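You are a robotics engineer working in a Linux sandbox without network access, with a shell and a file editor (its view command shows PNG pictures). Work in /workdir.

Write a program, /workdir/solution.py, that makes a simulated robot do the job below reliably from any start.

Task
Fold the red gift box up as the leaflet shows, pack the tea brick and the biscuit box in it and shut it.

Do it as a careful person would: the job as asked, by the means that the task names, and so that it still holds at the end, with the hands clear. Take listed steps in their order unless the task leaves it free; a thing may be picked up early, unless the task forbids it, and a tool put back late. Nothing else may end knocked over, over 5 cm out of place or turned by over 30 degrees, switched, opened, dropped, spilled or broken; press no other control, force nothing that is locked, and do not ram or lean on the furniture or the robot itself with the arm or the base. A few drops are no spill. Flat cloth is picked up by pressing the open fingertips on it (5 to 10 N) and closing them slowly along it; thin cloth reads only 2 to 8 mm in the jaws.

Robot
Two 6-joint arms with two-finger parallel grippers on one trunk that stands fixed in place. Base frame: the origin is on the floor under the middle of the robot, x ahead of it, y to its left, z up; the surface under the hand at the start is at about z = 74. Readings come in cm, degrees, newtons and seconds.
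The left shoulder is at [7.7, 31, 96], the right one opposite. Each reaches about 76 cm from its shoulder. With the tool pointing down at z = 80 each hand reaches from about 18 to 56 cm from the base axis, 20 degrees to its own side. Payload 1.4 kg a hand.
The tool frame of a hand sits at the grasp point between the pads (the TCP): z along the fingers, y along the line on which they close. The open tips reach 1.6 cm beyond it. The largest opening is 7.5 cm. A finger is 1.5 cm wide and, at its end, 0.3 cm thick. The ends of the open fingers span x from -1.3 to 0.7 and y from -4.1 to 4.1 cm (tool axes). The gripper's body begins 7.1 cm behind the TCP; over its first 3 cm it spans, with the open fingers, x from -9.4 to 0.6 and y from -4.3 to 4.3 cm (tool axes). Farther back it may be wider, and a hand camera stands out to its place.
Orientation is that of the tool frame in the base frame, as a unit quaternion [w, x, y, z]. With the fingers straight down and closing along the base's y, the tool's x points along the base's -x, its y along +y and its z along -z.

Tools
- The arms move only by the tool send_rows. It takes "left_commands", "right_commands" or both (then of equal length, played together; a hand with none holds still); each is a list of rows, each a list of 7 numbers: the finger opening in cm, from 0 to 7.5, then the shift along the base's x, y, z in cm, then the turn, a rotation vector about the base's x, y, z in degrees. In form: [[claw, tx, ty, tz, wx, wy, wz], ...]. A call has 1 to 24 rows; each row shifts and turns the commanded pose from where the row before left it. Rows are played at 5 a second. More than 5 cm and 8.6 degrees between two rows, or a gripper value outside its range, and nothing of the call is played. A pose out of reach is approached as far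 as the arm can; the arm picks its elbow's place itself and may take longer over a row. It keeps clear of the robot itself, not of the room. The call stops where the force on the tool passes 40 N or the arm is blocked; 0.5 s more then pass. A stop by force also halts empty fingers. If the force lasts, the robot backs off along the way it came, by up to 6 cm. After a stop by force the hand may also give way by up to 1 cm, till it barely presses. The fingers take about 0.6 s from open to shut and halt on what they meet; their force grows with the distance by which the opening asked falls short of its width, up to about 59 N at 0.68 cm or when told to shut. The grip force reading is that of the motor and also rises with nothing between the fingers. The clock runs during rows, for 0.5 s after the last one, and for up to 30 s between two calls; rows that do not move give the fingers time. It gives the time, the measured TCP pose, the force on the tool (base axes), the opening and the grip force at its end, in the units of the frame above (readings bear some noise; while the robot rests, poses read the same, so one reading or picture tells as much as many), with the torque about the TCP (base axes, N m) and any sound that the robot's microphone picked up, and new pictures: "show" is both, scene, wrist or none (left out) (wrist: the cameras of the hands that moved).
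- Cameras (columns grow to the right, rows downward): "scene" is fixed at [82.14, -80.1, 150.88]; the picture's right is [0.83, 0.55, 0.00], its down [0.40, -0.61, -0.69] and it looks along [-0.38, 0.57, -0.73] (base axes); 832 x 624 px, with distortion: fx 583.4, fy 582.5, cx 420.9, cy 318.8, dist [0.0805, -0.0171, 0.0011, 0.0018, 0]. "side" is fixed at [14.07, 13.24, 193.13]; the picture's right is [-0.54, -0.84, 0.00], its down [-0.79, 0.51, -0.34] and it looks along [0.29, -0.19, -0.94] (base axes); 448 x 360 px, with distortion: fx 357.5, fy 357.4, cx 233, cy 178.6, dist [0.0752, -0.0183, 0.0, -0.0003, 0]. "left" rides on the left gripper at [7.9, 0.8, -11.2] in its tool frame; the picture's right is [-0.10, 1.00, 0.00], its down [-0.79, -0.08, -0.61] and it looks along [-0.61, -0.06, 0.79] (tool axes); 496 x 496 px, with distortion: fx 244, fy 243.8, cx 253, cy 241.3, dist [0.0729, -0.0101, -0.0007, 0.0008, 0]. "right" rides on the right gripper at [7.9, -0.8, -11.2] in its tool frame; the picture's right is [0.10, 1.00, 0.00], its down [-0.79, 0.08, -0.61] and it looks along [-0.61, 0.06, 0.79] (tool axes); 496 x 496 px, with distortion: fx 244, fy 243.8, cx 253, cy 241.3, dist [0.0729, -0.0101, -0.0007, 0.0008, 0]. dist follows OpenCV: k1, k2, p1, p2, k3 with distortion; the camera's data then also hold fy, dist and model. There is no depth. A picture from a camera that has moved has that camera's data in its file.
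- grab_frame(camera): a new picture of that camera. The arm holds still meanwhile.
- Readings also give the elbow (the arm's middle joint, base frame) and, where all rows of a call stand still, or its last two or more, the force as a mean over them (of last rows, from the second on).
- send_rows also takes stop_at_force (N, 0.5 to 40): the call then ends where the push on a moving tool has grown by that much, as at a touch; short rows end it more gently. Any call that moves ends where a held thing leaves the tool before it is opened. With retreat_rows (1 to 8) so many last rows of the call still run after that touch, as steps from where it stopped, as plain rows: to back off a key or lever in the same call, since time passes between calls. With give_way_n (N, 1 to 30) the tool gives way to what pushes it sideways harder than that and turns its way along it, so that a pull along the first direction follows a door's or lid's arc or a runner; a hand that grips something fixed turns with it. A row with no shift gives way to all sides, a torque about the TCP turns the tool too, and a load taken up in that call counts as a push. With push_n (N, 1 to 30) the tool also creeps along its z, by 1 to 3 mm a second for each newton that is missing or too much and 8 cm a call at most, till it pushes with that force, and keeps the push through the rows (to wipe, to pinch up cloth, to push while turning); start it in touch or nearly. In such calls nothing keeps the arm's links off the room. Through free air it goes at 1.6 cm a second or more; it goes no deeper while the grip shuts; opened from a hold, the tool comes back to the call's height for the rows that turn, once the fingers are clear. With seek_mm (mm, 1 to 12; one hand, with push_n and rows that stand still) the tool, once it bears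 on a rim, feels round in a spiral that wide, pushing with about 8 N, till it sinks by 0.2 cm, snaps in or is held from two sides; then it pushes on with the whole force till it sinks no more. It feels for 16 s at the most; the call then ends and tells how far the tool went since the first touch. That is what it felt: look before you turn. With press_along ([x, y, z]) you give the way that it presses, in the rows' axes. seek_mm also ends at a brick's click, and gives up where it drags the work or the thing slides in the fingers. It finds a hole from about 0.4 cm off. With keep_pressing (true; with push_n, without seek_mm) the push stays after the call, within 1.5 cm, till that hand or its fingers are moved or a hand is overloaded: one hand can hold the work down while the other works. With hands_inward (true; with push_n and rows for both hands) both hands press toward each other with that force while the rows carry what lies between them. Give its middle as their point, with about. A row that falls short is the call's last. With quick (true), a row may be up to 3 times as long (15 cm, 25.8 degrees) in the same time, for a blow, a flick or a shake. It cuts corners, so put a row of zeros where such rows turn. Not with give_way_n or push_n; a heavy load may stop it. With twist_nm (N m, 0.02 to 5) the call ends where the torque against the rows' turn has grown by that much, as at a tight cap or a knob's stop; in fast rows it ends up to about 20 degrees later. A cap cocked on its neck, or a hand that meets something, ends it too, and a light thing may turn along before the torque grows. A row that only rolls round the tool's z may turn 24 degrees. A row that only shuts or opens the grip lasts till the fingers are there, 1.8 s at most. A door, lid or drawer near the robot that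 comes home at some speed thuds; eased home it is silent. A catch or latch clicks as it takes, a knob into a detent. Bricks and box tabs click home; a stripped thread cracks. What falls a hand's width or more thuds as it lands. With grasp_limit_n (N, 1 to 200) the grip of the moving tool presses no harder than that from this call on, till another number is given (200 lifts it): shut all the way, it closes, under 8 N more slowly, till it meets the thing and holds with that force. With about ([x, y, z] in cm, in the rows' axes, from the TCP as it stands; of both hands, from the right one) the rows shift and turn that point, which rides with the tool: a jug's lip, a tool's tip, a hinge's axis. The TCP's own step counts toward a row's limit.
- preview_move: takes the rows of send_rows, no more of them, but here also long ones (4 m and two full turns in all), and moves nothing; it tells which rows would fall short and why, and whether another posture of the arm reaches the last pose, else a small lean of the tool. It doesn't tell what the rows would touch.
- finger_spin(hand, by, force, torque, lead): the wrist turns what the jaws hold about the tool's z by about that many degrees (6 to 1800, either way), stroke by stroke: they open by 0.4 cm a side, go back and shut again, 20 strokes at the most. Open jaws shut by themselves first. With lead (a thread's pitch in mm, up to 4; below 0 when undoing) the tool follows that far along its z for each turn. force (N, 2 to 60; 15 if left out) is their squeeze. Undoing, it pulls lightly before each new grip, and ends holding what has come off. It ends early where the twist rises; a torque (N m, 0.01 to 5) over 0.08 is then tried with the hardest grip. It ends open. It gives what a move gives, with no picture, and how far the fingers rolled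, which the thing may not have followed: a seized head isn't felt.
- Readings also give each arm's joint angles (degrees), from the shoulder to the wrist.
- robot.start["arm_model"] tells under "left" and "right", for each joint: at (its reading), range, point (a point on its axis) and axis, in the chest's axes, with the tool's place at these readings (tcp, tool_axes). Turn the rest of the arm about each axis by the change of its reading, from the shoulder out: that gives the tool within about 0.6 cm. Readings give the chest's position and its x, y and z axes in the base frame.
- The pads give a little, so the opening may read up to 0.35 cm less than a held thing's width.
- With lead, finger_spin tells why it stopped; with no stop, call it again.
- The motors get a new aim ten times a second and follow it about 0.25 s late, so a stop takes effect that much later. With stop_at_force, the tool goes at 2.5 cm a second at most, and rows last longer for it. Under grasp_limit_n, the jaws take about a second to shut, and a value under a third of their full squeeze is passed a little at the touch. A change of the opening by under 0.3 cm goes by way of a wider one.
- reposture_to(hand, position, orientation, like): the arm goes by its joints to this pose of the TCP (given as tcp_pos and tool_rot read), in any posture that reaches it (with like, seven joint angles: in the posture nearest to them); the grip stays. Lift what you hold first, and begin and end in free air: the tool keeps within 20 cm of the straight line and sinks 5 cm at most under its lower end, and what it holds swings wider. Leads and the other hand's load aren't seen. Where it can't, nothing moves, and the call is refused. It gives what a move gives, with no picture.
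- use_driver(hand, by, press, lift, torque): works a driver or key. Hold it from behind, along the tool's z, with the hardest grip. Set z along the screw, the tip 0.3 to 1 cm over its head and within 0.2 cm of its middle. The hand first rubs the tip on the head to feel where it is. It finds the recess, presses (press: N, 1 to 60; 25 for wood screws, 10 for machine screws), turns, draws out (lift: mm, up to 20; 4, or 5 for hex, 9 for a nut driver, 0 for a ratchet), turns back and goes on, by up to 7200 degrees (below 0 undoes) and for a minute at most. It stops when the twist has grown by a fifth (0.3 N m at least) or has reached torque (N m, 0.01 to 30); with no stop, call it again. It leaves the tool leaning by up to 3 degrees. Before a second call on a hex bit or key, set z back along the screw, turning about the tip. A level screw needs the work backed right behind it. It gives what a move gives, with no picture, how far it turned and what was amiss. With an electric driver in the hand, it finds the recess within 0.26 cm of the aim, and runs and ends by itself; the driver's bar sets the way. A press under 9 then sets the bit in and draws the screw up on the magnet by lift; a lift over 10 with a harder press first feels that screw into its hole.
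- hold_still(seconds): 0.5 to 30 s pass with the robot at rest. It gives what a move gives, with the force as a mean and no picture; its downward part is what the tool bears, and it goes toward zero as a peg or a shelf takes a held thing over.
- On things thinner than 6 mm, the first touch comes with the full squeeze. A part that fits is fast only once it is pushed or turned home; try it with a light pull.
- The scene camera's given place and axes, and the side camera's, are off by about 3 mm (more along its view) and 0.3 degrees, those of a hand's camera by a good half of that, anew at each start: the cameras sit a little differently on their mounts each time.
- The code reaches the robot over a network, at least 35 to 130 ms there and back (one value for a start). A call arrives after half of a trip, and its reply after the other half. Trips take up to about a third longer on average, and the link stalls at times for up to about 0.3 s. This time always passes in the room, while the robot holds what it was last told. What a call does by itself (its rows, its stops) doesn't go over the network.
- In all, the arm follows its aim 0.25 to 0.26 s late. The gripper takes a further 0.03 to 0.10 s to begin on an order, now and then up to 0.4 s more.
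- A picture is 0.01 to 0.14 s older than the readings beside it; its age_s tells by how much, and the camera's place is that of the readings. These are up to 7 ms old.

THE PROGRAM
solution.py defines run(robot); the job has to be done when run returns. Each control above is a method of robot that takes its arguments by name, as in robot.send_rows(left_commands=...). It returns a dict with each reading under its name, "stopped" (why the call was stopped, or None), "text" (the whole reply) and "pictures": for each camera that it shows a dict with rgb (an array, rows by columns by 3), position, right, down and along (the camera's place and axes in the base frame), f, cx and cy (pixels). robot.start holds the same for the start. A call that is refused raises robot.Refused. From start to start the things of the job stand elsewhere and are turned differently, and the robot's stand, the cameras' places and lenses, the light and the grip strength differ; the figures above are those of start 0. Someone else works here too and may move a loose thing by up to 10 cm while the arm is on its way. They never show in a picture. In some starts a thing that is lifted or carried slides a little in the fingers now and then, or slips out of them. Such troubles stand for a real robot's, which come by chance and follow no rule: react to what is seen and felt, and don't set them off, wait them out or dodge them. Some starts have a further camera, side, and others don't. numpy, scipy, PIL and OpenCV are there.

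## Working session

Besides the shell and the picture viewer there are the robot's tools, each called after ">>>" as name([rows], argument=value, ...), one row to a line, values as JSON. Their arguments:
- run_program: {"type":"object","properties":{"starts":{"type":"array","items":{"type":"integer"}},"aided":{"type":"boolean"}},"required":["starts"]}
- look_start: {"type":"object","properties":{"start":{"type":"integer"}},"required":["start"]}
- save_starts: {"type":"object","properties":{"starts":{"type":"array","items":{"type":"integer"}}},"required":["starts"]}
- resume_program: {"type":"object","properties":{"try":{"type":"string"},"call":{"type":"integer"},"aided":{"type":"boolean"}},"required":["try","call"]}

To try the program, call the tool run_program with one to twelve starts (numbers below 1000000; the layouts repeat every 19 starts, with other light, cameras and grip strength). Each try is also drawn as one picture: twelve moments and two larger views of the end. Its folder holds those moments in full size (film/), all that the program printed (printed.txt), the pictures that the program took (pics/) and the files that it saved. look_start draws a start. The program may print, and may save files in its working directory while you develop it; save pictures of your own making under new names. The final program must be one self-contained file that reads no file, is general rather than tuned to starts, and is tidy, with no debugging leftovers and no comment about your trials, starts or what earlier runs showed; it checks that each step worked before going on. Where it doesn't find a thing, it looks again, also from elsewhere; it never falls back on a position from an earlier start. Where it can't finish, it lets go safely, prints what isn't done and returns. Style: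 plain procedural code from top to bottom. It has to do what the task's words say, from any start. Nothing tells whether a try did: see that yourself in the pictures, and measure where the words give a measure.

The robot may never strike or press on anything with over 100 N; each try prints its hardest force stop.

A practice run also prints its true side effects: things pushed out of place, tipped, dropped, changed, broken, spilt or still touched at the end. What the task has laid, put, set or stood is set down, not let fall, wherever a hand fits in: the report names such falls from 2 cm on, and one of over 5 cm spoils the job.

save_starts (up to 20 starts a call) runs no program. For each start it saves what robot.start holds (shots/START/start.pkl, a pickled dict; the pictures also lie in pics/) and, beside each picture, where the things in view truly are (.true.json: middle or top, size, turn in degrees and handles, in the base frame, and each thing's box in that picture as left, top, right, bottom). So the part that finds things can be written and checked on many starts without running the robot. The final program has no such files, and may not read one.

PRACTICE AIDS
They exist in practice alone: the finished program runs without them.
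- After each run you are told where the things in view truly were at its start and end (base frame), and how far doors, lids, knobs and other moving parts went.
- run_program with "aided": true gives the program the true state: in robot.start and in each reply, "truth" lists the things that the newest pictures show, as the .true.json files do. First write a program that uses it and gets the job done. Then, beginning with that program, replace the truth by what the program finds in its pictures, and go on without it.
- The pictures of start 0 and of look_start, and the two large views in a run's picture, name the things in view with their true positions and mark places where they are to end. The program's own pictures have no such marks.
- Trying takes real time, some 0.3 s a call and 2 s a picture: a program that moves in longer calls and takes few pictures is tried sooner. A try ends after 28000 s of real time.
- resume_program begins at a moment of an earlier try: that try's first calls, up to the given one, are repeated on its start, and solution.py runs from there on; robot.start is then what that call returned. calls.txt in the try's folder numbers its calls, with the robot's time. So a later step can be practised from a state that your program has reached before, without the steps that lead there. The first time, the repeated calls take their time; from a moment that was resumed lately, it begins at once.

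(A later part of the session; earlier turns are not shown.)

```bash
cd /workdir && cat dev/k.py dev/mot.py
```

```text
import re

import numpy as np
import cv2
from scipy.optimize import least_squares, minimize
from scipy.spatial.transform import Rotation as Rot

HANDS = ("left", "right")
SIDE = {"left": 1.0, "right": -1.0}
TABLE_Z = 74.0

# ---------------------------------------------------------------- arm kinematics
JOINT_LO = np.array([-148.0, -88.0, 17.0, -88.0, 2.0, -118.0])  # the elbow is kept short of straight
JOINT_HI = np.array([173.0, 118.0, 175.0, 88.0, 178.0, 118.0])
UPPER, FORE_X, FORE_Z, WRIST = 26.4, 24.5, 6.0, 7.4
TCP_FROM_WRIST = np.array([4.4, 0.0, 16.63])
DOWN = np.diag([-1.0, 1.0, -1.0])


def rot_x(a):
    c, s = np.cos(np.radians(a)), np.sin(np.radians(a))
    return np.array([[1, 0, 0], [0, c, -s], [0, s, c]])


def rot_y(a):
    c, s = np.cos(np.radians(a)), np.sin(np.radians(a))
    return np.array([[c, 0, s], [0, 1, 0], [-s, 0, c]])


def rot_z(a):
    c, s = np.cos(np.radians(a)), np.sin(np.radians(a))
    return np.array([[c, -s, 0], [s, c, 0], [0, 0, 1]])


def arm_chain(hand, q):
    """Points on the six joint axes, the axes, and the tool's place and axes."""
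    s = SIDE[hand]
    base = np.array([6.0, 30.0 * s, 96.0])
    r1 = rot_z(-s * q[0])
    shoulder = base + r1[:, 0] * 2.0
    r2 = r1 @ rot_y(q[1])
    elbow = shoulder + r2[:, 2] * UPPER
    r3 = r2 @ rot_y(q[2] - 90)
    pitch = elbow + r3 @ [FORE_X, 0, FORE_Z]
    r4 = r3 @ rot_y(q[3] - 90)
    wrist = pitch - r4[:, 2] * WRIST
    r5 = r4 @ rot_x(s * (q[4] - 90))
    tool = r5 @ rot_z(s * q[5]) @ DOWN
    points = np.array([base, shoulder, elbow, pitch, wrist, wrist])
    axes = np.array([[0, 0, -s], r1[:, 1], r1[:, 1], r1[:, 1], s * r4[:, 0], s * r5[:, 2]])
    return points, axes, wrist + tool @ TCP_FROM_WRIST, tool


def forward(hand, q):
    return arm_chain(hand, q)[2:]


def inverse(hand, pos, tool):
    """Elbow-up joint angles for a tool pose; the elbow straightens where it is too far."""
    s = SIDE[hand]
    w = pos - tool @ TCP_FROM_WRIST - [6.0, 30.0 * s, 96.0]
    swing = np.degrees(np.arctan2(w[1], w[0]))
    m = rot_z(-swing) @ tool @ DOWN
    lean = np.degrees(np.arctan2(m[0, 2], m[2, 2]))
    yaw = -np.degrees(np.arcsin(np.clip(m[1, 2], -1, 1)))
    roll = np.degrees(np.arctan2(m[1, 0], m[1, 1]))
    x = np.hypot(w[0], w[1]) - 2.0 + WRIST * np.sin(np.radians(lean))
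    z = w[2] + WRIST * np.cos(np.radians(lean))
    fore, d = np.hypot(FORE_X, FORE_Z), np.hypot(x, z)
    bend = np.degrees(np.arccos(np.clip((d * d - UPPER ** 2 - fore ** 2) / (2 * UPPER * fore), -1, 1)))
    lift = np.degrees(np.arctan2(x, z) - np.arctan2(fore * np.sin(np.radians(bend)), UPPER + fore * np.cos(np.radians(bend))))
    elbow = bend + np.degrees(np.arctan2(FORE_Z, FORE_X))
    return np.array([-s * swing, lift, elbow, lean + 180 - lift - elbow, 90 + s * yaw, s * roll])


def joint_room(q):
    """Degrees left to the nearest joint limit."""
    return min(np.min(q - JOINT_LO), np.min(JOINT_HI - q))


def read_joints(reply, hand):
    return np.delete(np.array(reply[hand + "_joint angles"], float), 2)


def read_pose(reply, hand):
    w, x, y, z = reply[hand + "_tool_rot"]
    return np.array(reply[hand + "_tcp_pos"], float), Rot.from_quat([x, y, z, w]).as_matrix()


def tool_axes(yaw, pitch=0.0, roll=0.0):
    """Fingers down, turned by yaw; pitch leans the tips toward the yaw direction, roll to its left."""
    return rot_z(yaw) @ rot_y(-pitch) @ rot_x(roll) @ DOWN


def turn_between(a, b):
    return Rot.from_matrix(b @ a.T).as_rotvec(degrees=True)

# ---------------------------------------------------------------- moving
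STICK = np.array([0.24, 0.8, 0.6, 0.45, 0.5, 0.42])  # degrees by which friction holds each joint back
STIFF = np.array([70.0, 70.0, 80.0, 14.0, 14.0, 8.0])  # N m per radian of each joint's servo
TIP = np.array([0.0, 0.0, 1.75])  # end of the shut fingers in the tool frame
NO_FORCE = np.zeros(3)


class Trouble(Exception):
    pass


def to_base(point):
    """A point of the box frame (z from the table up) in the base frame."""
    return rot_z(place()[2]) @ np.asarray(point, float) + [place()[0], place()[1], TABLE_Z]


def to_box(point):
    return rot_z(place()[2]).T @ (point - [place()[0], place()[1], TABLE_Z])


def way(point, lean, gap=0.0, finger=0, force=NO_FORCE, at=(0, 0, 0)):
    """A waypoint in the box frame: the fingertips (or that of one finger) on a point, pushing with a force."""
    turn = rot_z(place()[2])
    tool = turn @ (lean if np.ndim(lean) == 2 else tool_axes(*lean))
    return to_base(point) - tool @ (TIP + [0, finger * gap / 2, 0] + at), tool, gap, turn @ np.asarray(force, float)


def aimed(hand):
    return (*true_chain(hand, S["want"][hand], S["x"])[2:], S["gap"][hand], S["push"][hand])


def reachable(hand, pose, room=2.0):
    return joint_room(joints_for(hand, *pose[:2])) >= room


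def joints_near(hand, pos, tool):
    """Joint readings for a pose. At a joint's limit the fingertips keep their place and the tool leans otherwise."""
    q = joints_for(hand, pos, tool)
    if joint_room(q) >= 2:
        return q

    def misses(joints):
        got_pos, got_tool = true_chain(hand, joints, S["x"])[2:]
        return np.r_[20 * (got_pos + got_tool @ TIP - pos - tool @ TIP), turn_between(tool, got_tool) / 2]

    best = least_squares(misses, np.clip(q, JOINT_LO + 2.1, JOINT_HI - 2.1), bounds=(JOINT_LO + 2, JOINT_HI - 2), xtol=1e-4)
    eased(hand, q, np.linalg.norm(best.fun) * 2)
    if np.linalg.norm(best.fun) > 9:
        raise Trouble("a pose lies out of the %s arm's reach" % hand)
    return best.x


def lead_for(hand, q, force):
    """Degrees by which the joints must be led for the fingertips to push with this force."""
    points, axes, pos, tool = arm_chain(hand, q)
    return np.degrees(np.sum(axes * np.cross(pos + tool @ TIP - points, force), 1) / 100 / STIFF)


def rows_to(poses):
    """Rows for send_rows through lists of (position, axes, opening), and the entry that each row heads for."""
    rows, heads = {hand: [] for hand in poses}, []
    for k in range(len(next(iter(poses.values())))):
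        steps = {}
        for hand, track in poses.items():
            old = track[k - 1] if k else S["aim"][hand]
            steps[hand] = np.r_[track[k][0] - old[0], turn_between(old[1], track[k][1])]
        parts = int(max(max(np.linalg.norm(v[:3]) / 4.8, np.linalg.norm(v[3:]) / 8.4) for v in steps.values())) + 1
        if len(heads) + parts > 24:
            break
        heads += [k] * parts
        for hand, v in steps.items():
            rows[hand] += [[float(poses[hand][k][2]), *(float(c) for c in v / parts)]] * parts
    return rows, heads


def check_reach(reply):
    """Note the hands whose rows were cut short; a little is borne, more ends the step."""
    for key in [key for key in reply if "out of reach" in key]:
        S["cut_short"].update(hand for hand in HANDS if hand in key)
        dev(key + reply[key])
        if any(float(cm) > 1 or float(turn) > 4 for cm, turn in re.findall(r"by ([\d.]+) cm and ([\d.]+) deg", reply[key])):
            raise Trouble(key)


def regain_aim():
    """In free air, put the commanded pose of a hand that was cut short back where it is taken to be."""
    while S["cut_short"]:
        hand = S["cut_short"].pop()
        pos, tool = S["aim"][hand]
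        S["reply"] = S["robot"].reposture_to(hand=hand, position=pos.tolist(), like=S["reply"][hand + "_joint angles"],
                                             orientation=np.roll(Rot.from_matrix(tool).as_quat(), 1).tolist())
        note(S["reply"], {})


def play(tracks, show="none", **options):
    """Run lists of (joints, opening, force), one to a row, leading each joint by its friction and its load."""
    poses = {hand: [] for hand in tracks}
    for hand, track in tracks.items():
        S["extra"][hand] = NO_FORCE
        for q, gap, force in track:
            S["drag"][hand] = np.clip(S["drag"][hand] + (q - S["want"][hand]) / 0.1, -1, 1)
            led = np.clip(q + STICK * S["drag"][hand] + lead_for(hand, q, force), JOINT_LO + 0.5, JOINT_HI - 0.5)
            poses[hand].append((*forward(hand, led), gap))
            S["want"][hand], S["gap"][hand], S["push"][hand] = q, gap, force
    while True:
        rows, heads = rows_to(poses)
        left = len(next(iter(poses.values()))) - heads[-1] - 1
        reply = S["reply"] = S["robot"].send_rows(show="none" if left else show, **options,
                                                  **{hand + "_commands": rows[hand] for hand in rows})
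        why, done = reply["stopped"], heads[-1] + 1
        S["clicks"] += reply.get("heard", "").count("click")
        if not why:
            S["aim"].update({hand: track[done - 1][:2] for hand, track in poses.items()})
        elif "left the tool" in why and not S["load"]:
            row = re.search(r"row (\d+)", why)
            done = heads[min(int(row.group(1)), len(heads)) - 1] if row else 0
            for hand in HANDS:
                poses.setdefault(hand, [(*S["aim"][hand], S["gap"][hand])] * (heads[-1] + 1 + left))
                S["aim"][hand] = read_pose(reply, hand)
        else:
            for hand in HANDS:
                S["aim"][hand], S["want"][hand] = read_pose(reply, hand), read_joints(reply, hand)
                S["drag"][hand], S["push"][hand] = np.zeros(6), NO_FORCE
            note(reply, tracks)
            raise Trouble(why)
        note(reply, tracks)
        check_reach(reply)
        poses = {hand: track[done:] for hand, track in poses.items()}
        if not left and not why:
            return reply


def move(speed=12.0, rest=0, show="none", squeeze=None, **paths):
    """Take the hands through lists of waypoints, in straight lines and in step with each other."""
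    paths = {hand: [aimed(hand)] + (path if isinstance(path, list) else [path]) for hand, path in paths.items()}
    tracks = {hand: [] for hand in paths}
    for k in range(1, max(len(path) for path in paths.values())):
        legs = {hand: (path[min(k - 1, len(path) - 1)], path[min(k, len(path) - 1)]) for hand, path in paths.items()}
        count = max(max(np.linalg.norm(b[0] - a[0]) * 5 / speed, np.linalg.norm(turn_between(a[1], b[1])) / min(6.0, speed),
                        abs(b[2] - a[2]) / 2.0, np.linalg.norm(b[3] - a[3]) / 6.0) for a, b in legs.values())
        count = max(1, int(np.ceil(count - 1e-6)))
        for hand, (a, b) in legs.items():
            turn = turn_between(a[1], b[1])
            for f in np.arange(1, count + 1) / count:
                tool = turned(turn * f) @ a[1]
                tip = (a[0] + a[1] @ TIP) * (1 - f) + (b[0] + b[1] @ TIP) * f
                tracks[hand].append((joints_near(hand, tip - tool @ TIP, tool), a[2] + (b[2] - a[2]) * f, a[3] + (b[3] - a[3]) * f))
    for hand, track in tracks.items():
        track += [track[-1] if track else (S["want"][hand], S["gap"][hand], S["push"][hand])] * rest
    return play(tracks, show, **({"grasp_limit_n": squeeze} if squeeze else {}))


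def swing(rest=0, show="none", **targets):
    """Take the hands to waypoints through free air, turning the joints evenly."""
    goal = {hand: joints_near(hand, *target[:2]) for hand, target in targets.items()}
    count = 1
    while True:
        tracks = {hand: [S["want"][hand] + (q - S["want"][hand]) * i / count for i in range(count + 1)]
                  for hand, q in goal.items()}
        poses = [[forward(hand, q) for q in track] for hand, track in tracks.items()]
        if all(np.linalg.norm(b[0] - a[0]) < 3.2 and np.linalg.norm(turn_between(a[1], b[1])) < 6.0
               for row in poses for a, b in zip(row, row[1:])):
            break
        count += 1
    return play({hand: [(q, targets[hand][2], NO_FORCE) for q in track[1:] + [track[-1]] * rest]
                 for hand, track in tracks.items()}, show)


def tip_now(hand, finger=0, at=(0, 0, 0)):
    pos, tool = hand_pose(hand)
    return to_box(pos + tool @ (TIP + [0, finger * S["gap"][hand] / 2, 0] + at))


def tip_aimed(hand, finger=0, at=(0, 0, 0)):
    pos, tool = aimed(hand)[:2]
    return to_box(pos + tool @ (TIP + [0, finger * S["gap"][hand] / 2, 0] + at))


def missing_force(hand):
    """The further push (box frame) that would bring the fingertips to where they are aimed."""
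    q = S["want"][hand]
    points, axes, pos, tool = arm_chain(hand, q)
    levers = np.cross(axes, pos + tool @ TIP - points)
    give = levers.T @ (levers / STIFF[:, None]) / 100
    return rot_z(-place()[2]) @ np.linalg.solve(give, rot_z(place()[2]) @ (tip_aimed(hand) - tip_now(hand)))


def nudge(hand, waypoint, speed=8.0, gain=0.7, most=12.0):
    """Go to a waypoint against an unknown load, with the push that was missing at the ones before."""
    extra = S["extra"][hand]
    move(speed, **{hand: (*waypoint[:3], waypoint[3] + extra)})
    trace(hand)
    S["extra"][hand] = extra + gain * rot_z(place()[2]) @ missing_force(hand)
    if np.linalg.norm(S["extra"][hand]) > most:
        raise Trouble("the %s hand is held back" % hand)


def wait(seconds):
    S["reply"] = S["robot"].hold_still(seconds=seconds)
    note(S["reply"], {})
```

```bash
cd /workdir && cat dev/front.py dev/pack.py dev/dbg.py
```

```text
# ---------------------------------------------------------------- looking round
LOOKOUTS = (((38, 32, 100), -30, 20), ((34, 40, 98), 5, 10), ((30, 38, 101), -15, 25), ((38, 34, 99), 35, 5))


def lookout(hand, number=0):
    (x, y, z), yaw, pitch = LOOKOUTS[number]
    return np.array([x, y * SIDE[hand], z], float), tool_axes(yaw * SIDE[hand], pitch), 0.0, NO_FORCE


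def look_round(find, enough, what):
    """Look over the table from one place after another, till the thing is found."""
    views = []
    for number in range(len(LOOKOUTS)):
        views += views_of(swing(1, "both", **both(lambda h: lookout(h, number))))
        score, spot = find(views)
        dev("round " + what, score * 100, *spot)
        if score > enough - 0.04 * number:
            return spot, views
    raise Trouble("the %s is not to be seen" % what)


def locate_blank():
    spot, views = look_round(find_blank, 0.6, "blank")
    for i, spread in enumerate((2.0, 2.0, 4.0)):
        expect(PLACE_AT + i, spot[i], spread)
    fit_views([view for view in views if view["name"] not in HANDS])
    seen(fit_views(views))


def blank_in_place(reply):
    """Fit the blank to new pictures. If it is not where it was, keep nothing of them."""
    views, kept = views_of(reply), (S["x"].copy(), S["cov"].copy())
    seen(fit_views(views))
    dev("shares", *(100 * view["found"] / max(view["shown"], 1) for view in views))
    if any(view["shown"] > 40 and view["found"] < 0.4 * view["shown"] for view in views):
        S["x"], S["cov"] = kept
        return False
    return True


def calibrate(hand):
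    """Show the blank to a hand's camera in several postures, which tells how far the arm is from its readings."""
    s = SIDE[hand]
    for shift, (yaw, pitch, roll) in (((-4, 10, 20), (-40, 5, 0)), ((-8, 4, 12), (0, 10, -15)),
                                      ((0, 5, 10), (-100, 10, 15)), ((-4, 10, 20), (-50, 20, 10))):
        middle = np.r_[np.clip(place()[:2], (37, -6), (41, 6)), TABLE_Z]
        pose = middle + np.multiply(shift, (1, s, 1)), tool_axes(yaw * s, pitch, roll * s), 0.0
        if not blank_in_place(swing(1, "both", **{hand: pose})):
            locate_blank()
    swing(**{hand: lookout(hand)})


# ---------------------------------------------------------------- the goods
HANDLER = {"tea brick": "left", "biscuit box": "right"}
PARKING = {"tea brick": np.array([46.0, 47.5, 0.0]), "biscuit box": np.array([45.0, -43.0, 0.0])}
PACK_PITCH = 30


def at_item(spot, z, pitch, gap):
    tool = tool_axes(spot[2], pitch)
    return np.array([*spot[:2], TABLE_Z + z]) - tool @ TIP, tool, gap, NO_FORCE


def trunk_room(pos, tool):
    """How far the gripper's body and its camera stay from the beam that carries the arms."""
    points = pos + np.array([[-9.4, -5, -7], [-9.4, 5, -7], [9.5, 0, -11], [0, -6.4, -7], [0, 6.4, -7]]) @ tool.T
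    return np.min(np.maximum(points[:, 0] - 16, points[:, 2] - 84))


def best_grip(hand, spot):
    """Where the fingertips go and how they lean: square across the item's middle if the arm allows."""
    options = []
    for yaw in (spot[2] % 180, spot[2] % 180 - 180):
        for skew in (0, -12, 12, -24, 24):
            for pitch in (PACK_PITCH, 20, 40, 10):
                for short in (0.0, 1.5):
                    grip = np.r_[spot[:2] - short * rot_z(yaw)[:2, 0], yaw + skew]
                    low, high = (at_item(grip, z, pitch, 0)[:2] for z in (0.9, 7))
                    room = min(joint_room(joints_for(hand, *low)), joint_room(joints_for(hand, *high)))
                    cost = abs(skew) / 3 + abs(pitch - PACK_PITCH) / 5 + 2 * short + abs(yaw) / 60
                    options.append((min(room, 12) - cost - 100 * (min(room, trunk_room(*low)) < 3), grip, pitch))
    score, grip, pitch = max(options, key=lambda option: option[0])
    if score < -50:
        raise Trouble("an item lies out of reach")
    return grip, pitch


def locate_item(name):
    S["spot"][name] = look_round(lambda views: find_item(views, name), 0.66, name)[0]


def hover_over(name):
    """Bring the open fingers over an item, and correct its place by the hand's camera."""
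    hand = HANDLER[name]
    for _ in range(5):
        if name not in S["spot"]:
            locate_item(name)
        grip, pitch = best_grip(hand, S["spot"][name])
        views = views_of(swing(1, "wrist", **{hand: at_item(grip, 7, pitch, 7.5)}))
        score, spot = refine_item(views, name, S["spot"][name])
        change = spot - S["spot"].pop(name)
        item_seen(name, score, spot)
        if score > 0.5:
            S["spot"][name] = spot
            if np.linalg.norm(change[:2]) < 2.5 and abs(change[2]) < 20:
                return best_grip(hand, spot)
    raise Trouble("the %s cannot be made out" % name)


def holding(name):
    return abs(S["reply"][HANDLER[name] + "_finger_gap"] - ITEMS[name][1] + 0.1) < 0.5


def pick_up(name):
    hand = HANDLER[name]
    grip, pitch = hover_over(name)
    move(8, **{hand: [at_item(grip, z, pitch, 7.5) for z in (5, 2.6)]})
    move(3, 1, **{hand: at_item(grip, 0.9, pitch, 7.5)})
    trace(hand)
    move(8, 3, **{hand: at_item(grip, 0.9, pitch, 0.0)})
    S["load"] = name
    move(8, **{hand: at_item(grip, 2.4, pitch, 0.0)})
    trace(hand)
    if not holding(name):
        raise Trouble("the fingers missed the %s" % name)
    return grip, pitch


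def set_aside(name, grip, pitch):
    """Set the held item down at the side, clear of the folding."""
    hand, spot = HANDLER[name], PARKING[name]
    move(12, **{hand: [at_item(grip + f * (spot - grip), 2.4, pitch, 0.0) for f in (0.25, 0.5, 0.75, 1)]})
    move(4, 1, **{hand: at_item(spot, 0.8, pitch, 0.0)})
    if not holding(name):
        raise Trouble("the %s slipped" % name)
    S["load"], S["spot"][name] = None, spot.copy()
    move(8, 2, **{hand: at_item(spot, 0.8, pitch, 7.5)})
    move(12, **{hand: raised(hand, 7)})


def park(name):
    set_aside(name, *pick_up(name))
    swing(**{HANDLER[name]: lookout(HANDLER[name])})


def handle(step, name):
    """Do something with an item; if it is missed or lost, let go, look for it and begin again."""
    hand = HANDLER[name]
    for attempt in range(4):
        try:
            return step(name)
        except Trouble as trouble:
            if attempt == 3:
                raise
            print("%s: %s" % (name, trouble))
            S["load"] = None
            S["spot"].pop(name, None)
            move(8, 2, **{hand: raised(hand, 0, 7.5)})
            move(10, **{hand: raised(hand, max(0.0, 10 - tip_aimed(hand)[2]))})


# ---------------------------------------------------------------- sliding the blank to the work place
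ENDS = ((8.3, 14.97), (-8.3, 14.97), (0.0, 23.35))  # opposite edges: back ears, front ears, side flaps


def route():
    """Places on the way: first back from the leaflet's corner of the table, then across, then forward."""
    start = place().copy()
    outline = np.array([to_base((x, y, 0)) for name in NAMES for x, y in PANELS[name][3]])
    room = min(to_base((8.3, y, 0))[0] for y in (-16.2, 16.2)) - 27.5
    back = start - [np.clip(min(outline[outline[:, 1] < 2, 0].max(initial=0) - 56, room), 0, 3.5), 0, 0]
    if np.linalg.norm((start - WORK_PLACE) / (1, 1, 3)) < 4:
        corners = [start, WORK_PLACE]
    else:
        corners = [start, back, np.r_[min(back[0], WORK_PLACE[0]), WORK_PLACE[1:]], WORK_PLACE]
    return [a + f * (b - a) for a, b in zip(corners, corners[1:]) if np.any(a != b)
            for f in stops(0, 1, 2.5 / np.linalg.norm((b - a) / (1, 1, 3)))]


def reach_along(places, ends):
    """Through how many of these places both hands can keep hold of these ends."""
    start, count = place().copy(), 0
    for where in [start] + places:
        set_place(where)
        if not all(reachable(h, pose, 5) and pose[0][0] > 27 for h, pose in over_ends(*ends).items()):
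            break
        count += 1
    set_place(start)
    return count


def slide_blank(places, x, reach):
    """Squeeze the blank end to end and slide it over the table."""
    land_at_ends(x, reach)
    move(4, **both(lambda h: edge_way(h, x, reach, 0, 0, (6, -3))))
    paths = both(lambda h: [])
    for where in places:
        before = both(lambda h: to_base((x, SIDE[h] * reach, 0)))
        set_place(where)
        for h in HANDS:
            step = to_box(before[h]) - (x, SIDE[h] * reach, 0)
            paths[h].append(edge_way(h, x, reach, 0, 0, (6, -3), drag=-3.0 * step / max(np.linalg.norm(step), 0.2)))
    move(5, 1, **paths)
    leave_ends(x, reach)


def at_work_place(cm, degrees):
    return np.linalg.norm(place()[:2] - WORK_PLACE[:2]) < cm and abs(place()[2] - WORK_PLACE[2]) < degrees


def bring_blank():
    for attempt in range(6):
        if at_work_place(0.6 + 0.15 * attempt, 1.5 + 0.4 * attempt):
            return
        ends = max(ENDS, key=lambda pair: reach_along(route(), pair))
        count = reach_along(route(), ends)
        dev("ends", *ends, count, len(route()))
        if count < 2:
            raise Trouble("the blank lies out of reach")
        loosen_place(0.1, 0.3)
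        if blank_in_place(swing(1, "both", **over_ends(*ends))):
            slide_blank(route()[:count - 1 if count <= len(route()) else None], *ends)
            if blank_in_place(S["reply"]):
                continue
        locate_blank()
    raise Trouble("the blank could not be brought to the work place")


# ---------------------------------------------------------------- packing
PACKED = {"tea brick": (0.3, 3.0), "biscuit box": (0.2, -3.4)}  # side by side, end on to the back wall


def lie_in_hand(name, views):
    """How far the held item's middle lies ahead of the fingertips and above them."""
    pos, tool = hand_pose(HANDLER[name])
    level = tool @ tool_axes(0, PACK_PITCH).T

    def held(figures):
        return pos + tool @ TIP + level @ (figures[:3] + (0, 0, 0.15)), level @ rot_y(figures[3])

    figures, score = fit_item(views, name, held, np.array([1.0, 0.1, 0.07, 0.6]))
    dev("in hand", *figures, score * 100)
    return figures[:3] if score > 0.4 else np.array([0.4, 0, 0])


def pack(name):
    """Lower an item between the walls and set it on the floor of the box."""
    hand, middle = HANDLER[name], np.array(PACKED[name])

    def over(z, gap=0.0, force=0.0):
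        return way((*middle, z), (0, PACK_PITCH, 0), gap, force=(0, 0, -force))

    grip, pitch = pick_up(name)
    while pitch != PACK_PITCH:
        set_aside(name, grip, pitch)
        grip, pitch = pick_up(name)
    beside = [way((x, y * SIDE[hand], z), (0, PACK_PITCH, 0)) for x, y, z in ((0, 25, 2.6), (-3.5, 20, 10), (-3.5, 8, 10))]
    move(12, **{hand: beside})
    views = views_of(move(10, 1, "wrist", **{hand: over(10)}))
    loosen_place(0.3, 1.0)
    seen(fit_views(views))
    offset = lie_in_hand(name, views)
    middle[0] -= offset[0]
    for _ in range(3):
        move(6, 1, **{hand: over(8.6)})
        middle -= 0.7 * (tip_now(hand) - tip_aimed(hand))[:2] * (1, 0)
        move(4, **{hand: over(5.0 - offset[2])})
        trace(hand)
        if tip_now(hand)[2] < 6.0 - offset[2]:
            break
        middle[0] += 0.5
    move(6, **{hand: over(2.2 - offset[2])})
    move(2, 1, **{hand: over(1.2 - offset[2], force=2)})
    trace(hand)
    if not holding(name) or tip_now(hand)[2] > 2.0 - offset[2]:
        raise Trouble("the %s did not reach the floor of the box" % name)
    S["load"] = None
    move(6, 1, **{hand: over(1.2 - offset[2], ITEMS[name][1] + 0.9)})
    move(10, **{hand: over(9.5, ITEMS[name][1] + 0.9)})
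    swing(1, "both", **{hand: aside(hand)})
    loosen_place(0.7, 2.0)
    look()
    item_at(name)

import pickle, time
np.set_printoptions(suppress=True, precision=2, linewidth=200)
LOG = []
SHORT = {"front wall": "F", "back wall": "B", "lid": "lid", "tuck flap": "tuck", "left front ear": "LFe", "left back ear": "LBe",
         "right front ear": "RFe", "right back ear": "RBe", "left outer wall": "Lo", "left wall top": "Lt", "left inner wall": "Li",
         "right outer wall": "Ro", "right wall top": "Rt", "right inner wall": "Ri", "left lid wing": "Lw", "right lid wing": "Rw"}
def truth(reply=None):
    return {t["name"].replace("red gift box ", ""): t for t in (reply or S["reply"]).get("truth", [])}
def tstr(reply=None):
    T = truth(reply); b = T.get("red gift box"); out = ""
    if b: out = "box %s %.0f t%s" % (b["centre"], b["yaw"] + 90, b.get("tilt"))
    return out + " " + " ".join("%s=%.0f" % (SHORT[k], T[k]["now"]) for k in SHORT if k in T and abs(T[k]["now"]) > 1)
def note(reply, tracks):
    LOG.append(dict(t=reply["time_s"], want={h: S["want"][h].copy() for h in HANDS}, drag={h: S["drag"][h].copy() for h in HANDS},
                    aim=dict(S["aim"]), push=dict(S["push"]), gap=dict(S["gap"]), x=S["x"].copy(), cov=S["cov"].copy(), r={**reply, "pictures": {}, "text": ""}))
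    for k in reply:
        if any(w in k for w in ("leant", "sound", "heard", "click")): print("   !", k, reply[k])
def say(tag, *hands):
    r = S["reply"]
    print("#%d %s" % (len(LOG), tag), " ".join("%s %s d%s F%s" % (h[0].upper(), tip_now(h), tip_now(h) - tip_aimed(h), np.round(r.get(h + "_mean force", r[h + "_ft_force"]), 0)) for h in hands), tstr())
def dump():
    pickle.dump(LOG, open("log.pkl", "wb"))
def resume(run, call):
    L = pickle.load(open("/workdir/runs/%s/log.pkl" % run, "rb"))
    e = [l for l in L if abs(l["t"] - S["reply"]["time_s"]) < 0.3][-1] if call is None else L[call - 1]
    for k in ("want", "drag", "aim", "push", "gap", "x", "cov"): S[k] = e[k]
    LOG.extend({**l, "r": {**l["r"], "pictures": {}, "text": ""}} for l in L[:call])
import builtins
OUT = open("log.txt", "w") if "DRY" not in globals() and __name__ not in ("sol", "__main__") else None
def print(*a, **k):
    builtins.print(*a, **k, file=OUT, flush=True)
def run(robot):
    begin(robot)
    try:
        main()
    except Trouble as e:
        print("TROUBLE", e); builtins.print("TROUBLE #%d" % len(LOG), e)
    finally:
        dump()
def calibrate_dev():
    b = truth()["red gift box"]
    S["x"][PLACE_AT:PLACE_AT + 3] = [*b["centre"][:2], b["yaw"] + 90]
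    fit_views([v for v in views_of(S["reply"]) if v["name"] not in HANDS])
    c = np.array([place()[0], place()[1], TABLE_Z])
    for h in HANDS:
        s = SIDE[h]
        for d, o in (((-4, 10, 20), (-40, 5, 0)), ((-8, 4, 12), (0, 10, -15)), ((0, 5, 10), (-100, 10, 15)), ((-4, 10, 20), (-50, 20, 10))):
            swing(rest=1, show="wrist", **{h: (c + np.array(d) * [1, s, 1], tool_axes(o[0] * s, o[1], o[2] * s), 0.0)})
            print(h, "%.2f" % fit_views(views_of(S["reply"])), place(), end="; ")
        swing(**{h: (np.array([30, 30 * s, 96.0]), tool_axes(-30 * s, 10), 0.0)})
    print("\n", S["x"][:18], "\n", S["x"][18:36])
def sync_place(off):
    b = truth()["red gift box"]
    S["x"][PLACE_AT:PLACE_AT + 2] = np.array(b["centre"][:2]) + off
def place_offset():
    return place()[:2] - np.array(truth()["red gift box"]["centre"][:2])
def fine():
    return ' '.join('%s=%.1f' % (SHORT[k], t['now']) for k, t in truth().items() if k in SHORT and abs(t['now']) > .15)
def rep(tag, h, finger=0):
    r = S["reply"]; b = truth().get("red gift box")
    print("#%d" % len(LOG), tag, tip_now(h, finger), "d", tip_now(h, finger) - tip_aimed(h, finger), "F", np.round(rot_z(-place()[2]) @ r[h + "_ft_force"], 0), fine(), b and (b["centre"], b["yaw"] + 90))
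def seen(share):
    if LOG: LOG[-1].update(x=S["x"].copy(), cov=S["cov"].copy())
    T = truth(); a = angles(); b = T.get("red gift box")
    full = {"front": "front wall", "back": "back wall", "lid": "lid", "tuck": "tuck flap"}
    for h in HANDS:
        full.update({h + " " + k: h + " " + v for k, v in (("front ear", "front ear"), ("back ear", "back ear"), ("outer", "outer wall"), ("top", "wall top"), ("inner", "inner wall"), ("wing", "lid wing"))})
    out = ["%s %.0f/%s" % (SHORT[full[n]], a[n], "%.0f" % T[full[n]]["now"] if full[n] in T else "?") for n in a
           if abs(a[n]) > 2.5 or (full[n] in T and abs(T[full[n]]["now"]) > 2.5)]
    print("#%d look %.2f" % (len(LOG), share), np.round(place(), 1), b and (b["centre"][:2], b["yaw"] + 90, b.get("tilt")), " ".join(out))
def first(run, call):
    if "DRY" in globals():
        L = pickle.load(open("/workdir/runs/%s/log.pkl" % run, "rb")); S["reply"] = L[call - 1]["r"]
    resume(run, call)
    if not all(np.linalg.norm(read_pose(LOG[-1]["r"], h)[0] - read_pose(S["reply"], h)[0]) < 0.5 for h in HANDS): print("DIVERGED", LOG[-1]["t"], S["reply"]["time_s"])
QUIET = [False]
def trace(h):
    if not QUIET[0]: print(" #%d %s" % (len(LOG), h[0]), np.round(tip_aimed(h), 1), np.round(tip_now(h) - tip_aimed(h), 1), np.round(rot_z(-place()[2]) @ S["push"][h]), "F", np.round(rot_z(-place()[2]) @ S["reply"][h + "_ft_force"]), "g%.2f" % S["reply"][h + "_finger_gap"], " ".join("%s=%.0f" % (SHORT[k], t["now"]) for k, t in truth().items() if k in SHORT and (not WATCH or SHORT[k] in WATCH) and abs(t["now"]) > 1))
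WATCH = []
def dev(tag, *v):
    if not QUIET[0] or tag != "pry": print("  ", tag, *np.round(v, 1), " ".join("%s=%.0f" % (SHORT[k], t["now"]) for k, t in truth().items() if k in SHORT and (not WATCH or SHORT[k] in WATCH) and abs(t["now"]) > 1), (truth().get("red gift box") or {}).get("tilt") or "")
def item_seen(name, score, spot):
    t = truth().get(name)
    print("#%d %s %.2f" % (len(LOG), name, score), np.round(spot, 1), t and np.round([*(spot[:2] - t["centre"][:2]), (spot[2] - t["yaw"] + 90) % 180 - 90], 1))
def item_at(name):
    t = truth().get(name)
    print(name, t and (to_box(np.array(t["centre"])), t["yaw"], t.get("tilt")))
def mark(tag):
    print("==", tag, "#%d t=%.0f" % (len(LOG), S["reply"]["time_s"]))
EASED = {}
def eased(hand, q, err):
    import sys
    f = sys._getframe(3)
    while f.f_code.co_name in ("move", "swing", "nudge") or f.f_code.co_name.startswith("<"): f = f.f_back
    key = (f.f_code.co_name, f.f_lineno, hand)
    if err > EASED.get(key, (0.5,))[0] + 1: print("   eased", *key, np.round(q), round(err, 1))
    EASED[key] = max(EASED.get(key, (0,)), (round(err, 1), tuple(int(v) for v in q)))
```

```bash
cd /workdir && cat dev/dry.py dev/shape.py; cat /tmp/t.py; cat dev/L.py
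```

```text
# kinematic dry run of solution.py: python3 dev/dry.py [start]
import cv2,sys,pickle,numpy as np,os,json,glob,io,contextlib
sys.path.insert(0,'/workdir/dev'); import common
os.makedirs('/tmp/dry',exist_ok=True); os.chdir('/tmp/dry')
G={'__name__':'sol'}; exec(compile(open('/workdir/solution.py').read(),'solution.py','exec'),G)
st=int(sys.argv[1]) if len(sys.argv)>1 else 18
S=G['S']; HANDS=G['HANDS']
names=['upper']*len(G['UPPER_ARM'])+['fore']*len(G['FOREARM'])+['wrist']*len(G['WRIST_BALLS'])+['grip']*len(G['GRIPPER'])+['finger']*200
class Mock:
    class Refused(Exception): pass
    def __init__(s):
        s.start=common.load(st); s.start['truth']=list(common.truth(st).values()); s.n=0; s.cmd=None
    def hold_still(s,seconds):
        r=dict(S['reply']); r['time_s']+=seconds; return r
    def send_rows(s,show='none',**k):
        rows={h:np.array(k.get(h+'_commands',[])) for h in HANDS}; n=max(len(v) for v in rows.values())
        if s.cmd is None: s.cmd=AIM0
        w0=names.index('wrist')
        for i in range(n):
            B=[]
            for h in HANDS:
                p,t=s.cmd[h]
                if len(rows[h]): s.cmd[h]=p,t=p+rows[h][i,1:4],G['turned'](rows[h][i,4:])@t
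                q=G['inverse'](h,p,t); B.append(G['arm_balls'](h,q,rows[h][i,0] if len(rows[h]) else S['gap'][h]))
                b=B[-1][w0:]; d=np.hypot(np.maximum(b[:,0]-16,0),np.maximum(b[:,2]-84,0))-b[:,3]
                if d.min()<2.2: W['CMDBEAM',SRC[0]]=min(W.get(('CMDBEAM',SRC[0]),(99,)),(round(d.min(),1),h,names[w0+d.argmin()],i))
                if G['joint_room'](q)<-1.5: W['CMDLIM',SRC[0]]=(-9,h,np.round(q))
            d=np.linalg.norm(B[0][:,None,:3]-B[1][None,:,:3],axis=2)-B[0][:,None,3]-B[1][None,:,3]
            u,v=np.unravel_index(d.argmin(),d.shape)
            if d.min()<2.0: W['CMD',SRC[0]]=min(W.get(('CMD',SRC[0]),(99,)),(round(d.min(),1),names[u],names[v],i))
        s.n+=1; r=dict(S['reply']); r['pictures']={}; r['stopped']=None
        for h in HANDS:
            q=S['want'][h]; p,t=G['forward'](h,q); x,y,z,w=G['Rot'].from_matrix(t).as_quat()
            r[h+'_tcp_pos']=p; r[h+'_tool_rot']=[w,x,y,z]; r[h+'_joint angles']=np.insert(q,2,0); r[h+'_finger_gap']=S['gap'][h]
        r['time_s']+=0.6+0.2*len(k.get('left_commands',k.get('right_commands')))
        return r
play0=G['play']; W={}; SRC=['']; AIM0={}
def play(tracks,*a,**k):
    n=len(next(iter(tracks.values()))); worst=(99,); low=(99,); beam=(99,)
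    for i in range(n):
        B=[]
        for h in HANDS:
            q,g=tracks[h][i][:2] if h in tracks else (S['want'][h],S['gap'][h])
            b=G['arm_balls'](h,q+G['joint_slack'](h,q,S['x']),g); R,t=G['arm_mount'](h,S['x']); b[:,:3]=b[:,:3]@R.T+t; B.append(b)
            z=b[:,2]-b[:,3]-74; j=z.argmin(); nf=names.index('finger')
            if sys._getframe(1).f_code.co_name=='swing' and h in tracks and z.min()<3: W['DIP',str(sys._getframe(2).f_lineno)]=(round(z.min(),1),h,i,n)
            j=z[:nf].argmin(); low=min(low,(round(z[j],1),h,names[j],i))
            w=names.index('wrist'); d=np.hypot(np.maximum(b[w:,0]-16,0),np.maximum(b[w:,2]-84,0))-b[w:,3]; beam=min(beam,(round(d.min(),1),h,names[w+d.argmin()],i))
        d=np.linalg.norm(B[0][:,None,:3]-B[1][None,:,:3],axis=2)-B[0][:,None,3]-B[1][None,:,3]
        u,v=np.unravel_index(d.argmin(),d.shape); worst=min(worst,(round(d.min(),1),names[u],names[v],i))
    cards={}
    fr=G['panel_frames'](G['place'](),G['angles']())
    for h in tracks:
      for q,g,_ in tracks[h][::-3][:3]:
        b=true_balls(h,q,g); tcp,tool=G['true_chain'](h,q,S['x'])[2:]; far=np.nonzero(((b[:,:3]-tcp)@tool[:,2]<-1.5))[0]
        for nm,(R,t) in fr.items():
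            loc=(b[far,:3]-t)@R; poly=np.array(G['PANELS'][nm][3],np.float32)
            for j in np.nonzero(abs(loc[:,2])<b[far,3]+1.5)[0]:
                o=max(0,-cv2.pointPolygonTest(poly,(float(loc[j,0]),float(loc[j,1])),True)); d=np.hypot(o,loc[j,2])-b[far[j],3]-.15
                if names[far[j]]=='finger' and nm.startswith(h) and any(w in nm for w in ('ear','outer','top','inner')): continue
                cards[nm]=min(cards.get(nm,(99,)),(round(d,1),h,names[far[j]],nm,round(G['angles']().get(nm,0))))
    card=min(cards.values(),default=(99,))
    fr=sys._getframe(2)
    while fr.f_code.co_name in ('press','nudge','play2'): fr=fr.f_back
    line=fr.f_lineno; src=open('/workdir/solution.py').read().split('\n')[line-1].strip()[:70]
    SRC[0]=src
    if not AIM0: AIM0.update(S['aim'])
    for tag,v,lim in (('ARMS',worst,2.5),('TABLE',low,1.0),('BEAM',beam,3.0),('CARD',card,0.8)):
        if v[0]<lim: W[tag,src]=min(W.get((tag,src),(99,)),(*v,'of',n))
    return play0(tracks,*a,**k)
G['play']=play
HOLD=[]; press0=G['press']; play1=play
def press(hand,point,lean,force,*a,**k):
    press0(hand,point,lean,force,*a,**k); HOLD.append(dict(hand=hand,point=point,lean=lean,force=force,q=S['want'][hand].copy(),x=S['x'].copy(),B=[],fr=[G['panel_frames'](G['place'](),G['angles']())]))
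def play2(tracks,*a,**k):
    if HOLD and np.allclose(HOLD[-1]['q'],S['want'][HOLD[-1]['hand']]) and HOLD[-1]['hand'] not in tracks:
        for h,tr in tracks.items():
            for q,g,f in tr[::-4]: HOLD[-1]['B'].append(true_balls(h,q,g))
        HOLD[-1]['fr'].append(G['panel_frames'](G['place'](),G['angles']()))
    return play1(tracks,*a,**k)
def true_balls(h,q,g):
    b=G['arm_balls'](h,q+G['joint_slack'](h,q,S['x']),g); R,t=G['arm_mount'](h,S['x']); b[:,:3]=b[:,:3]@R.T+t; return b
def card_points(fr):
    out=[]
    for nm,(R,t) in fr.items():
        poly=np.array(G['PANELS'][nm][3],np.float32); lo,hi=poly.min(0),poly.max(0)
        g=[(x,y,0) for x in np.linspace(lo[0],hi[0],int((hi[0]-lo[0])/1)+2) for y in np.linspace(lo[1],hi[1],int((hi[1]-lo[1])/1)+2) if cv2.pointPolygonTest(poly,(float(x),float(y)),True)>-.05]
        p=np.array(g)@R.T+t; out.append(p[p[:,2]>74.6])
    return np.vstack(out)
def search():
    from scipy.spatial import cKDTree
    for H in HOLD:
        S['x']=H['x']; h=H['hand']; B=np.unique(np.round(np.vstack(H['B'])*2)/2,axis=0); trees=[(r,cKDTree(B[B[:,3]==r,:3])) for r in np.unique(B[:,3])]
        ct=cKDTree(np.vstack([card_points(f) for f in H['fr'][::2]]+[[[0,0,0]]])); res=[]; w=names.index('wrist'); nf=names.index('finger')
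        def score(lean):
            wp=G['way']((*H['point'],.5),lean); q=G['joints_for'](h,*wp[:2]); room=G['joint_room'](q)
            if room<5: return None
            b=true_balls(h,q,0); far=(b[:,:3]-wp[0])@wp[1][:,2]<-1.5
            arms=min((t.query(b[:,:3])[0]-r-b[:,3]).min() for r,t in trees); card=(ct.query(b[far,:3])[0]-b[far,3]).min()
            beam=(np.hypot(np.maximum(b[w:,0]-16,0),np.maximum(b[w:,2]-84,0))-b[w:,3]).min(); tab=(b[:nf,2]-b[:nf,3]-74).min()
            tilt=np.degrees(np.arccos(-wp[1][2,2]))
            return (round(min(arms-3,(card-1.2)*1.5,beam-3.2,tab-1.5,2)-tilt/60,2),lean,np.round([arms,card,beam,tab,room],1))
        for yaw in range(-150,151,15):
            for p in range(-30,41,10):
                for r in range(-40,41,10):
                    v=score((yaw,p,r)) if np.hypot(p,r)<46 else None
                    if v: res.append(v)
        res.sort(key=lambda v:-v[0]); print(h,H['point'],'now',score(H['lean']),'\n    best',*res[:2])
if '-h' in sys.argv: G['press']=press; G['play']=play2
G['fit_views']=lambda views,**k:1.0
G['DRY']=True; G['cover']=lambda v,c:0.0
TR=common.truth(st); rng=np.random.default_rng(int(os.environ.get('SEED',0))); JIT=float(os.environ.get('JIT',0))
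def jit():
    a=rng.uniform(0,6.283); return JIT*np.array([np.cos(a),np.sin(a),0])
B0=np.array([*TR['red gift box']['centre'][:2],TR['red gift box']['yaw']+90])+jit()*float(os.environ.get('BJ',0))
I0={n:np.array([*TR[n]['centre'][:2],TR[n]['yaw']])+jit() for n in G['ITEMS']}
G['find_blank']=lambda v:(0.9,B0)
G['find_item']=lambda v,n:(0.9,I0[n])
G['refine_item']=lambda v,n,s:(0.9,s.copy())
G['holding']=lambda n:True; G['lie_in_hand']=lambda n,v:np.array([.4,0,0])
if os.path.exists('/workdir/dev/drymock.py'): exec(open('/workdir/dev/drymock.py').read())
CAL=float(os.environ.get('CAL',0))
if CAL:
    begin0=G['begin']
    def begin(r):
        begin0(r); sd=np.sqrt(np.diag(S['cov']))[:36]*np.tile([.6,.6,.6,1,1,1,.7,.6,.6]+[.5]*9,2); S['x'][:36]=CAL*np.clip(rng.normal(size=36),-1.8,1.8)*sd
    G['begin']=begin; G['WORK_PLACE']=G['WORK_PLACE']+CAL*rng.uniform(-1,1,3)*[.9,.9,2.5]
m=Mock(); buf=io.StringIO()
with contextlib.redirect_stdout(buf): G['run'](m)
for l in buf.getvalue().split('\n'):
    if 'TROUBLE' in l or ': ' in l or '-v' in sys.argv: print(l)
print('dry calls',m.n,'time',round(S['reply']['time_s']))
for (tag,src),v in [kv for kv in sorted(W.items(),key=lambda kv:kv[1][0]) if '-f' in sys.argv or not (kv[0][0]=='CARD' and kv[1][2]=='finger')][:10]: print(tag,*v,'|',src)
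if '-h' in sys.argv: search()

for k,v in G['EASED'].items():
    if v[0]>1.5: print('EASED',*k,*v)

# ---------------------------------------------------------------- the arms' bulk, as balls
def balls(a, b, r0, r1=None, step=1.5):
    n = max(1, int(np.ceil(np.linalg.norm(np.subtract(b, a)) / step)))
    return [[*(np.array(a) + np.subtract(b, a) * i / n), r0 + ((r0 if r1 is None else r1) - r0) * i / n] for i in range(n + 1)]


GRIPPER = np.array(balls((-4.4, -4.6, -7.6), (-4.4, 4.6, -7.6), 1.8) + balls((-7.6, -3.2, -7.6), (-7.6, 3.2, -7.6), 1.8)
                   + balls((-1.2, -3.2, -7.6), (-1.2, 3.2, -7.6), 1.8) + balls((-4.4, 0, -10.5), (-4.4, 0, -19), 3.1)
                   + balls((-2, 0, -12), (7.9, 0, -12), 0.8) + [[8.6, 0, -12.0, 1.9], [-8.3, 0, -10.5, 1.8]])
FINGER = np.array(balls((-0.4, 0.1, 1.55), (0.4, 0.1, 1.55), 0.2, step=0.4) + balls((0.3, 0.15, 1.2), (0, 1.2, -4.6), 0.25, 1.3, 0.7)
                  + balls((-0.7, 0.15, 1.2), (-7.8, 1.2, -4.9), 0.25, 1.3, 0.7) + balls((-2, 1.1, -4.2), (-5.5, 1.1, -4.5), 1.2))
WRIST_BALLS = np.array(balls((0, 0, 0), (0, 0, -4), 3.2) + balls((0, 0, -WRIST), (6.5, 0, -WRIST), 3.6) + balls((0, -1.5, 0), (0, 1.5, 0), 3.5))
FOREARM = np.array(balls((3, -1.3, 5.5), (FORE_X, -1.5, FORE_Z), 2.8, step=2) + balls((3, 1.3, 5.5), (FORE_X, 1.5, FORE_Z), 2.8, step=2)
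                   + balls((0, -2, 0), (0, 2, 0), 3.8) + balls((0, 0, 0), (3, 0, 5), 3.8))
UPPER_ARM = np.array(balls((0, 0, 2), (0, 0, UPPER), 3.0, step=2.5))


def hand_balls(pos, tool, gap):
    local = np.vstack([GRIPPER] + [(FINGER + [0, gap / 2, 0, 0]) * [1, s, 1, 1] for s in (1, -1)])
    return np.c_[local[:, :3] @ tool.T + pos, local[:, 3]]


def arm_balls(hand, q, gap=0.0):
    points, axes, pos, tool = arm_chain(hand, q)
    r1 = rot_z(-SIDE[hand] * q[0])
    parts = ((UPPER_ARM, r1 @ rot_y(q[1]), points[1]), (FOREARM, r1 @ rot_y(q[1] + q[2] - 90), points[2]),
             (WRIST_BALLS, r1 @ rot_y(q[1] + q[2] + q[3] - 180), points[3]))
    return np.vstack([np.c_[b[:, :3] @ r.T + t, b[:, 3]] for b, r, t in parts] + [hand_balls(pos, tool, gap)])


def room_between(a, b):
    return np.min(np.linalg.norm(a[:, None, :3] - b[None, :, :3], axis=2) - a[:, None, 3] - b[None, :, 3])
exec(open('/workdir/dev/L.py').read())
run,a,b,h=sys.argv[1],int(sys.argv[2]),int(sys.argv[3]),sys.argv[4]; keys=sys.argv[5].split(',')
start_state(int(run.split('start')[1])); L=getlog(run)
for i in range(a,b+1):
    setstate(L[i-1]); T=truth(); bx=T.get('red gift box'); r=S['reply']
    print(i,np.round(tip_aimed(h),1),np.round(tip_now(h)-tip_aimed(h),1),'P',np.round(rot_z(-place()[2])@S['push'][h]),'F',np.round(rot_z(-place()[2])@r[h+'_ft_force']),'g%.1f/%.2f/%.0f'%(S['gap'][h],r[h+'_finger_gap'],r[h+'_grip_force']),' '.join('%s=%.0f'%(SHORT[k],t['now']) for k,t in sorted(T.items()) if k in SHORT and SHORT[k] in keys),bx and (*bx['centre'],bx['yaw']+90,bx.get('tilt')))
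import sys; sys.path.insert(0,'/workdir/dev')
for f in ('k','v','est','find','mot','shape','steps','front','pack','dbg'): exec(open(f'/workdir/dev/{f}.py').read())
from common import load,montage,loadpic
def getlog(run): return pickle.load(open(f'/workdir/runs/{run}/log.pkl','rb'))
def setstate(e):
    for k in ("want", "drag", "aim", "push", "gap", "x", "cov"): S[k] = e[k]
    S['reply']=e['r']
class R_: pass
def start_state(st):
    r=R_(); r.start=load(st%19); begin(r)
def entry_for(L,run,n):
    """log entry of picture number n, with its pictures put back"""
    import glob,os
    pics={os.path.basename(f)[4:-4]:loadpic(f[:-4]) for f in glob.glob(f'/workdir/runs/{run}/pics/{n:03d}_*.png')}
    h=next(k for k in pics if k in HANDS)
    def d(l):
        p,t=read_pose(l['r'],h); return np.linalg.norm(p+t@[7.9,.8*SIDE[h],-11.2]-pics[h]['position'])
    c=[i for i,l in enumerate(L) if d(l)<0.12]; i=min(c,key=lambda i:abs(i+1-n))
    return i,dict(L[i],r=dict(L[i]['r'],pictures=pics))
def picture_map(L,run):
    """call number -> picture number"""
    import glob,os,json
    out={}; last=-1
    nums=sorted({int(os.path.basename(f)[:3]) for f in glob.glob(f'/workdir/runs/{run}/pics/*.png')})
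    for n in nums[1:]:
        cams={h:json.load(open(f'/workdir/runs/{run}/pics/{n:03d}_{h}.json'))['position'] for h in HANDS if os.path.exists(f'/workdir/runs/{run}/pics/{n:03d}_{h}.json')}
        for i in range(last+1,len(L)):
            if all(np.linalg.norm(read_pose(L[i]['r'],h)[0]+read_pose(L[i]['r'],h)[1]@[7.9,.8*SIDE[h],-11.2]-c)<0.15 for h,c in cams.items()):
                out[i+1]=n; last=i; break
    return out
def with_pics(L,run,call,M):
    import glob,os
    pics={os.path.basename(f)[4:-4]:loadpic(f[:-4]) for f in glob.glob(f'/workdir/runs/{run}/pics/{M[call]:03d}_*.png')}
    setstate(dict(L[call-1],r=dict(L[call-1]['r'],pictures=pics))); S['x']=S['x'].copy(); S['cov']=S['cov'].copy()
    return views_of(S['reply'])
def overlay(V,name='box',crop=True):
    ims=[]
    for v in V:
        k,pos,axes=camera_of(v); m=box_mask(v,pos,axes,panel_frames(place(),angles())); im=np.clip(v['rgb']*1.3,0,255).astype(np.uint8); ev=evidence(v,name)
        e=np.stack([np.clip(ev,0,1)*255,np.clip(-ev,0,1)*120,np.clip(-ev,0,1)*120],-1).astype(np.uint8)
        for a in (im,e): cv2.drawContours(a,cv2.findContours(m,cv2.RETR_LIST,cv2.CHAIN_APPROX_NONE)[0],-1,(0,255,0),1)
        ys,xs=np.nonzero(m)
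        if crop and len(ys):
            c=(ys.min()+ys.max())//2,(xs.min()+xs.max())//2; r=max(np.ptp(ys),np.ptp(xs))//2+30
            im,e=[cv2.resize(cv2.copyMakeBorder(a,400,400,400,400,0)[c[0]+400-r:c[0]+400+r,c[1]+400-r:c[1]+400+r],(300,300),interpolation=cv2.INTER_AREA) for a in (im,e)]
        ims.append(np.vstack([im,e]))
    return ims
```

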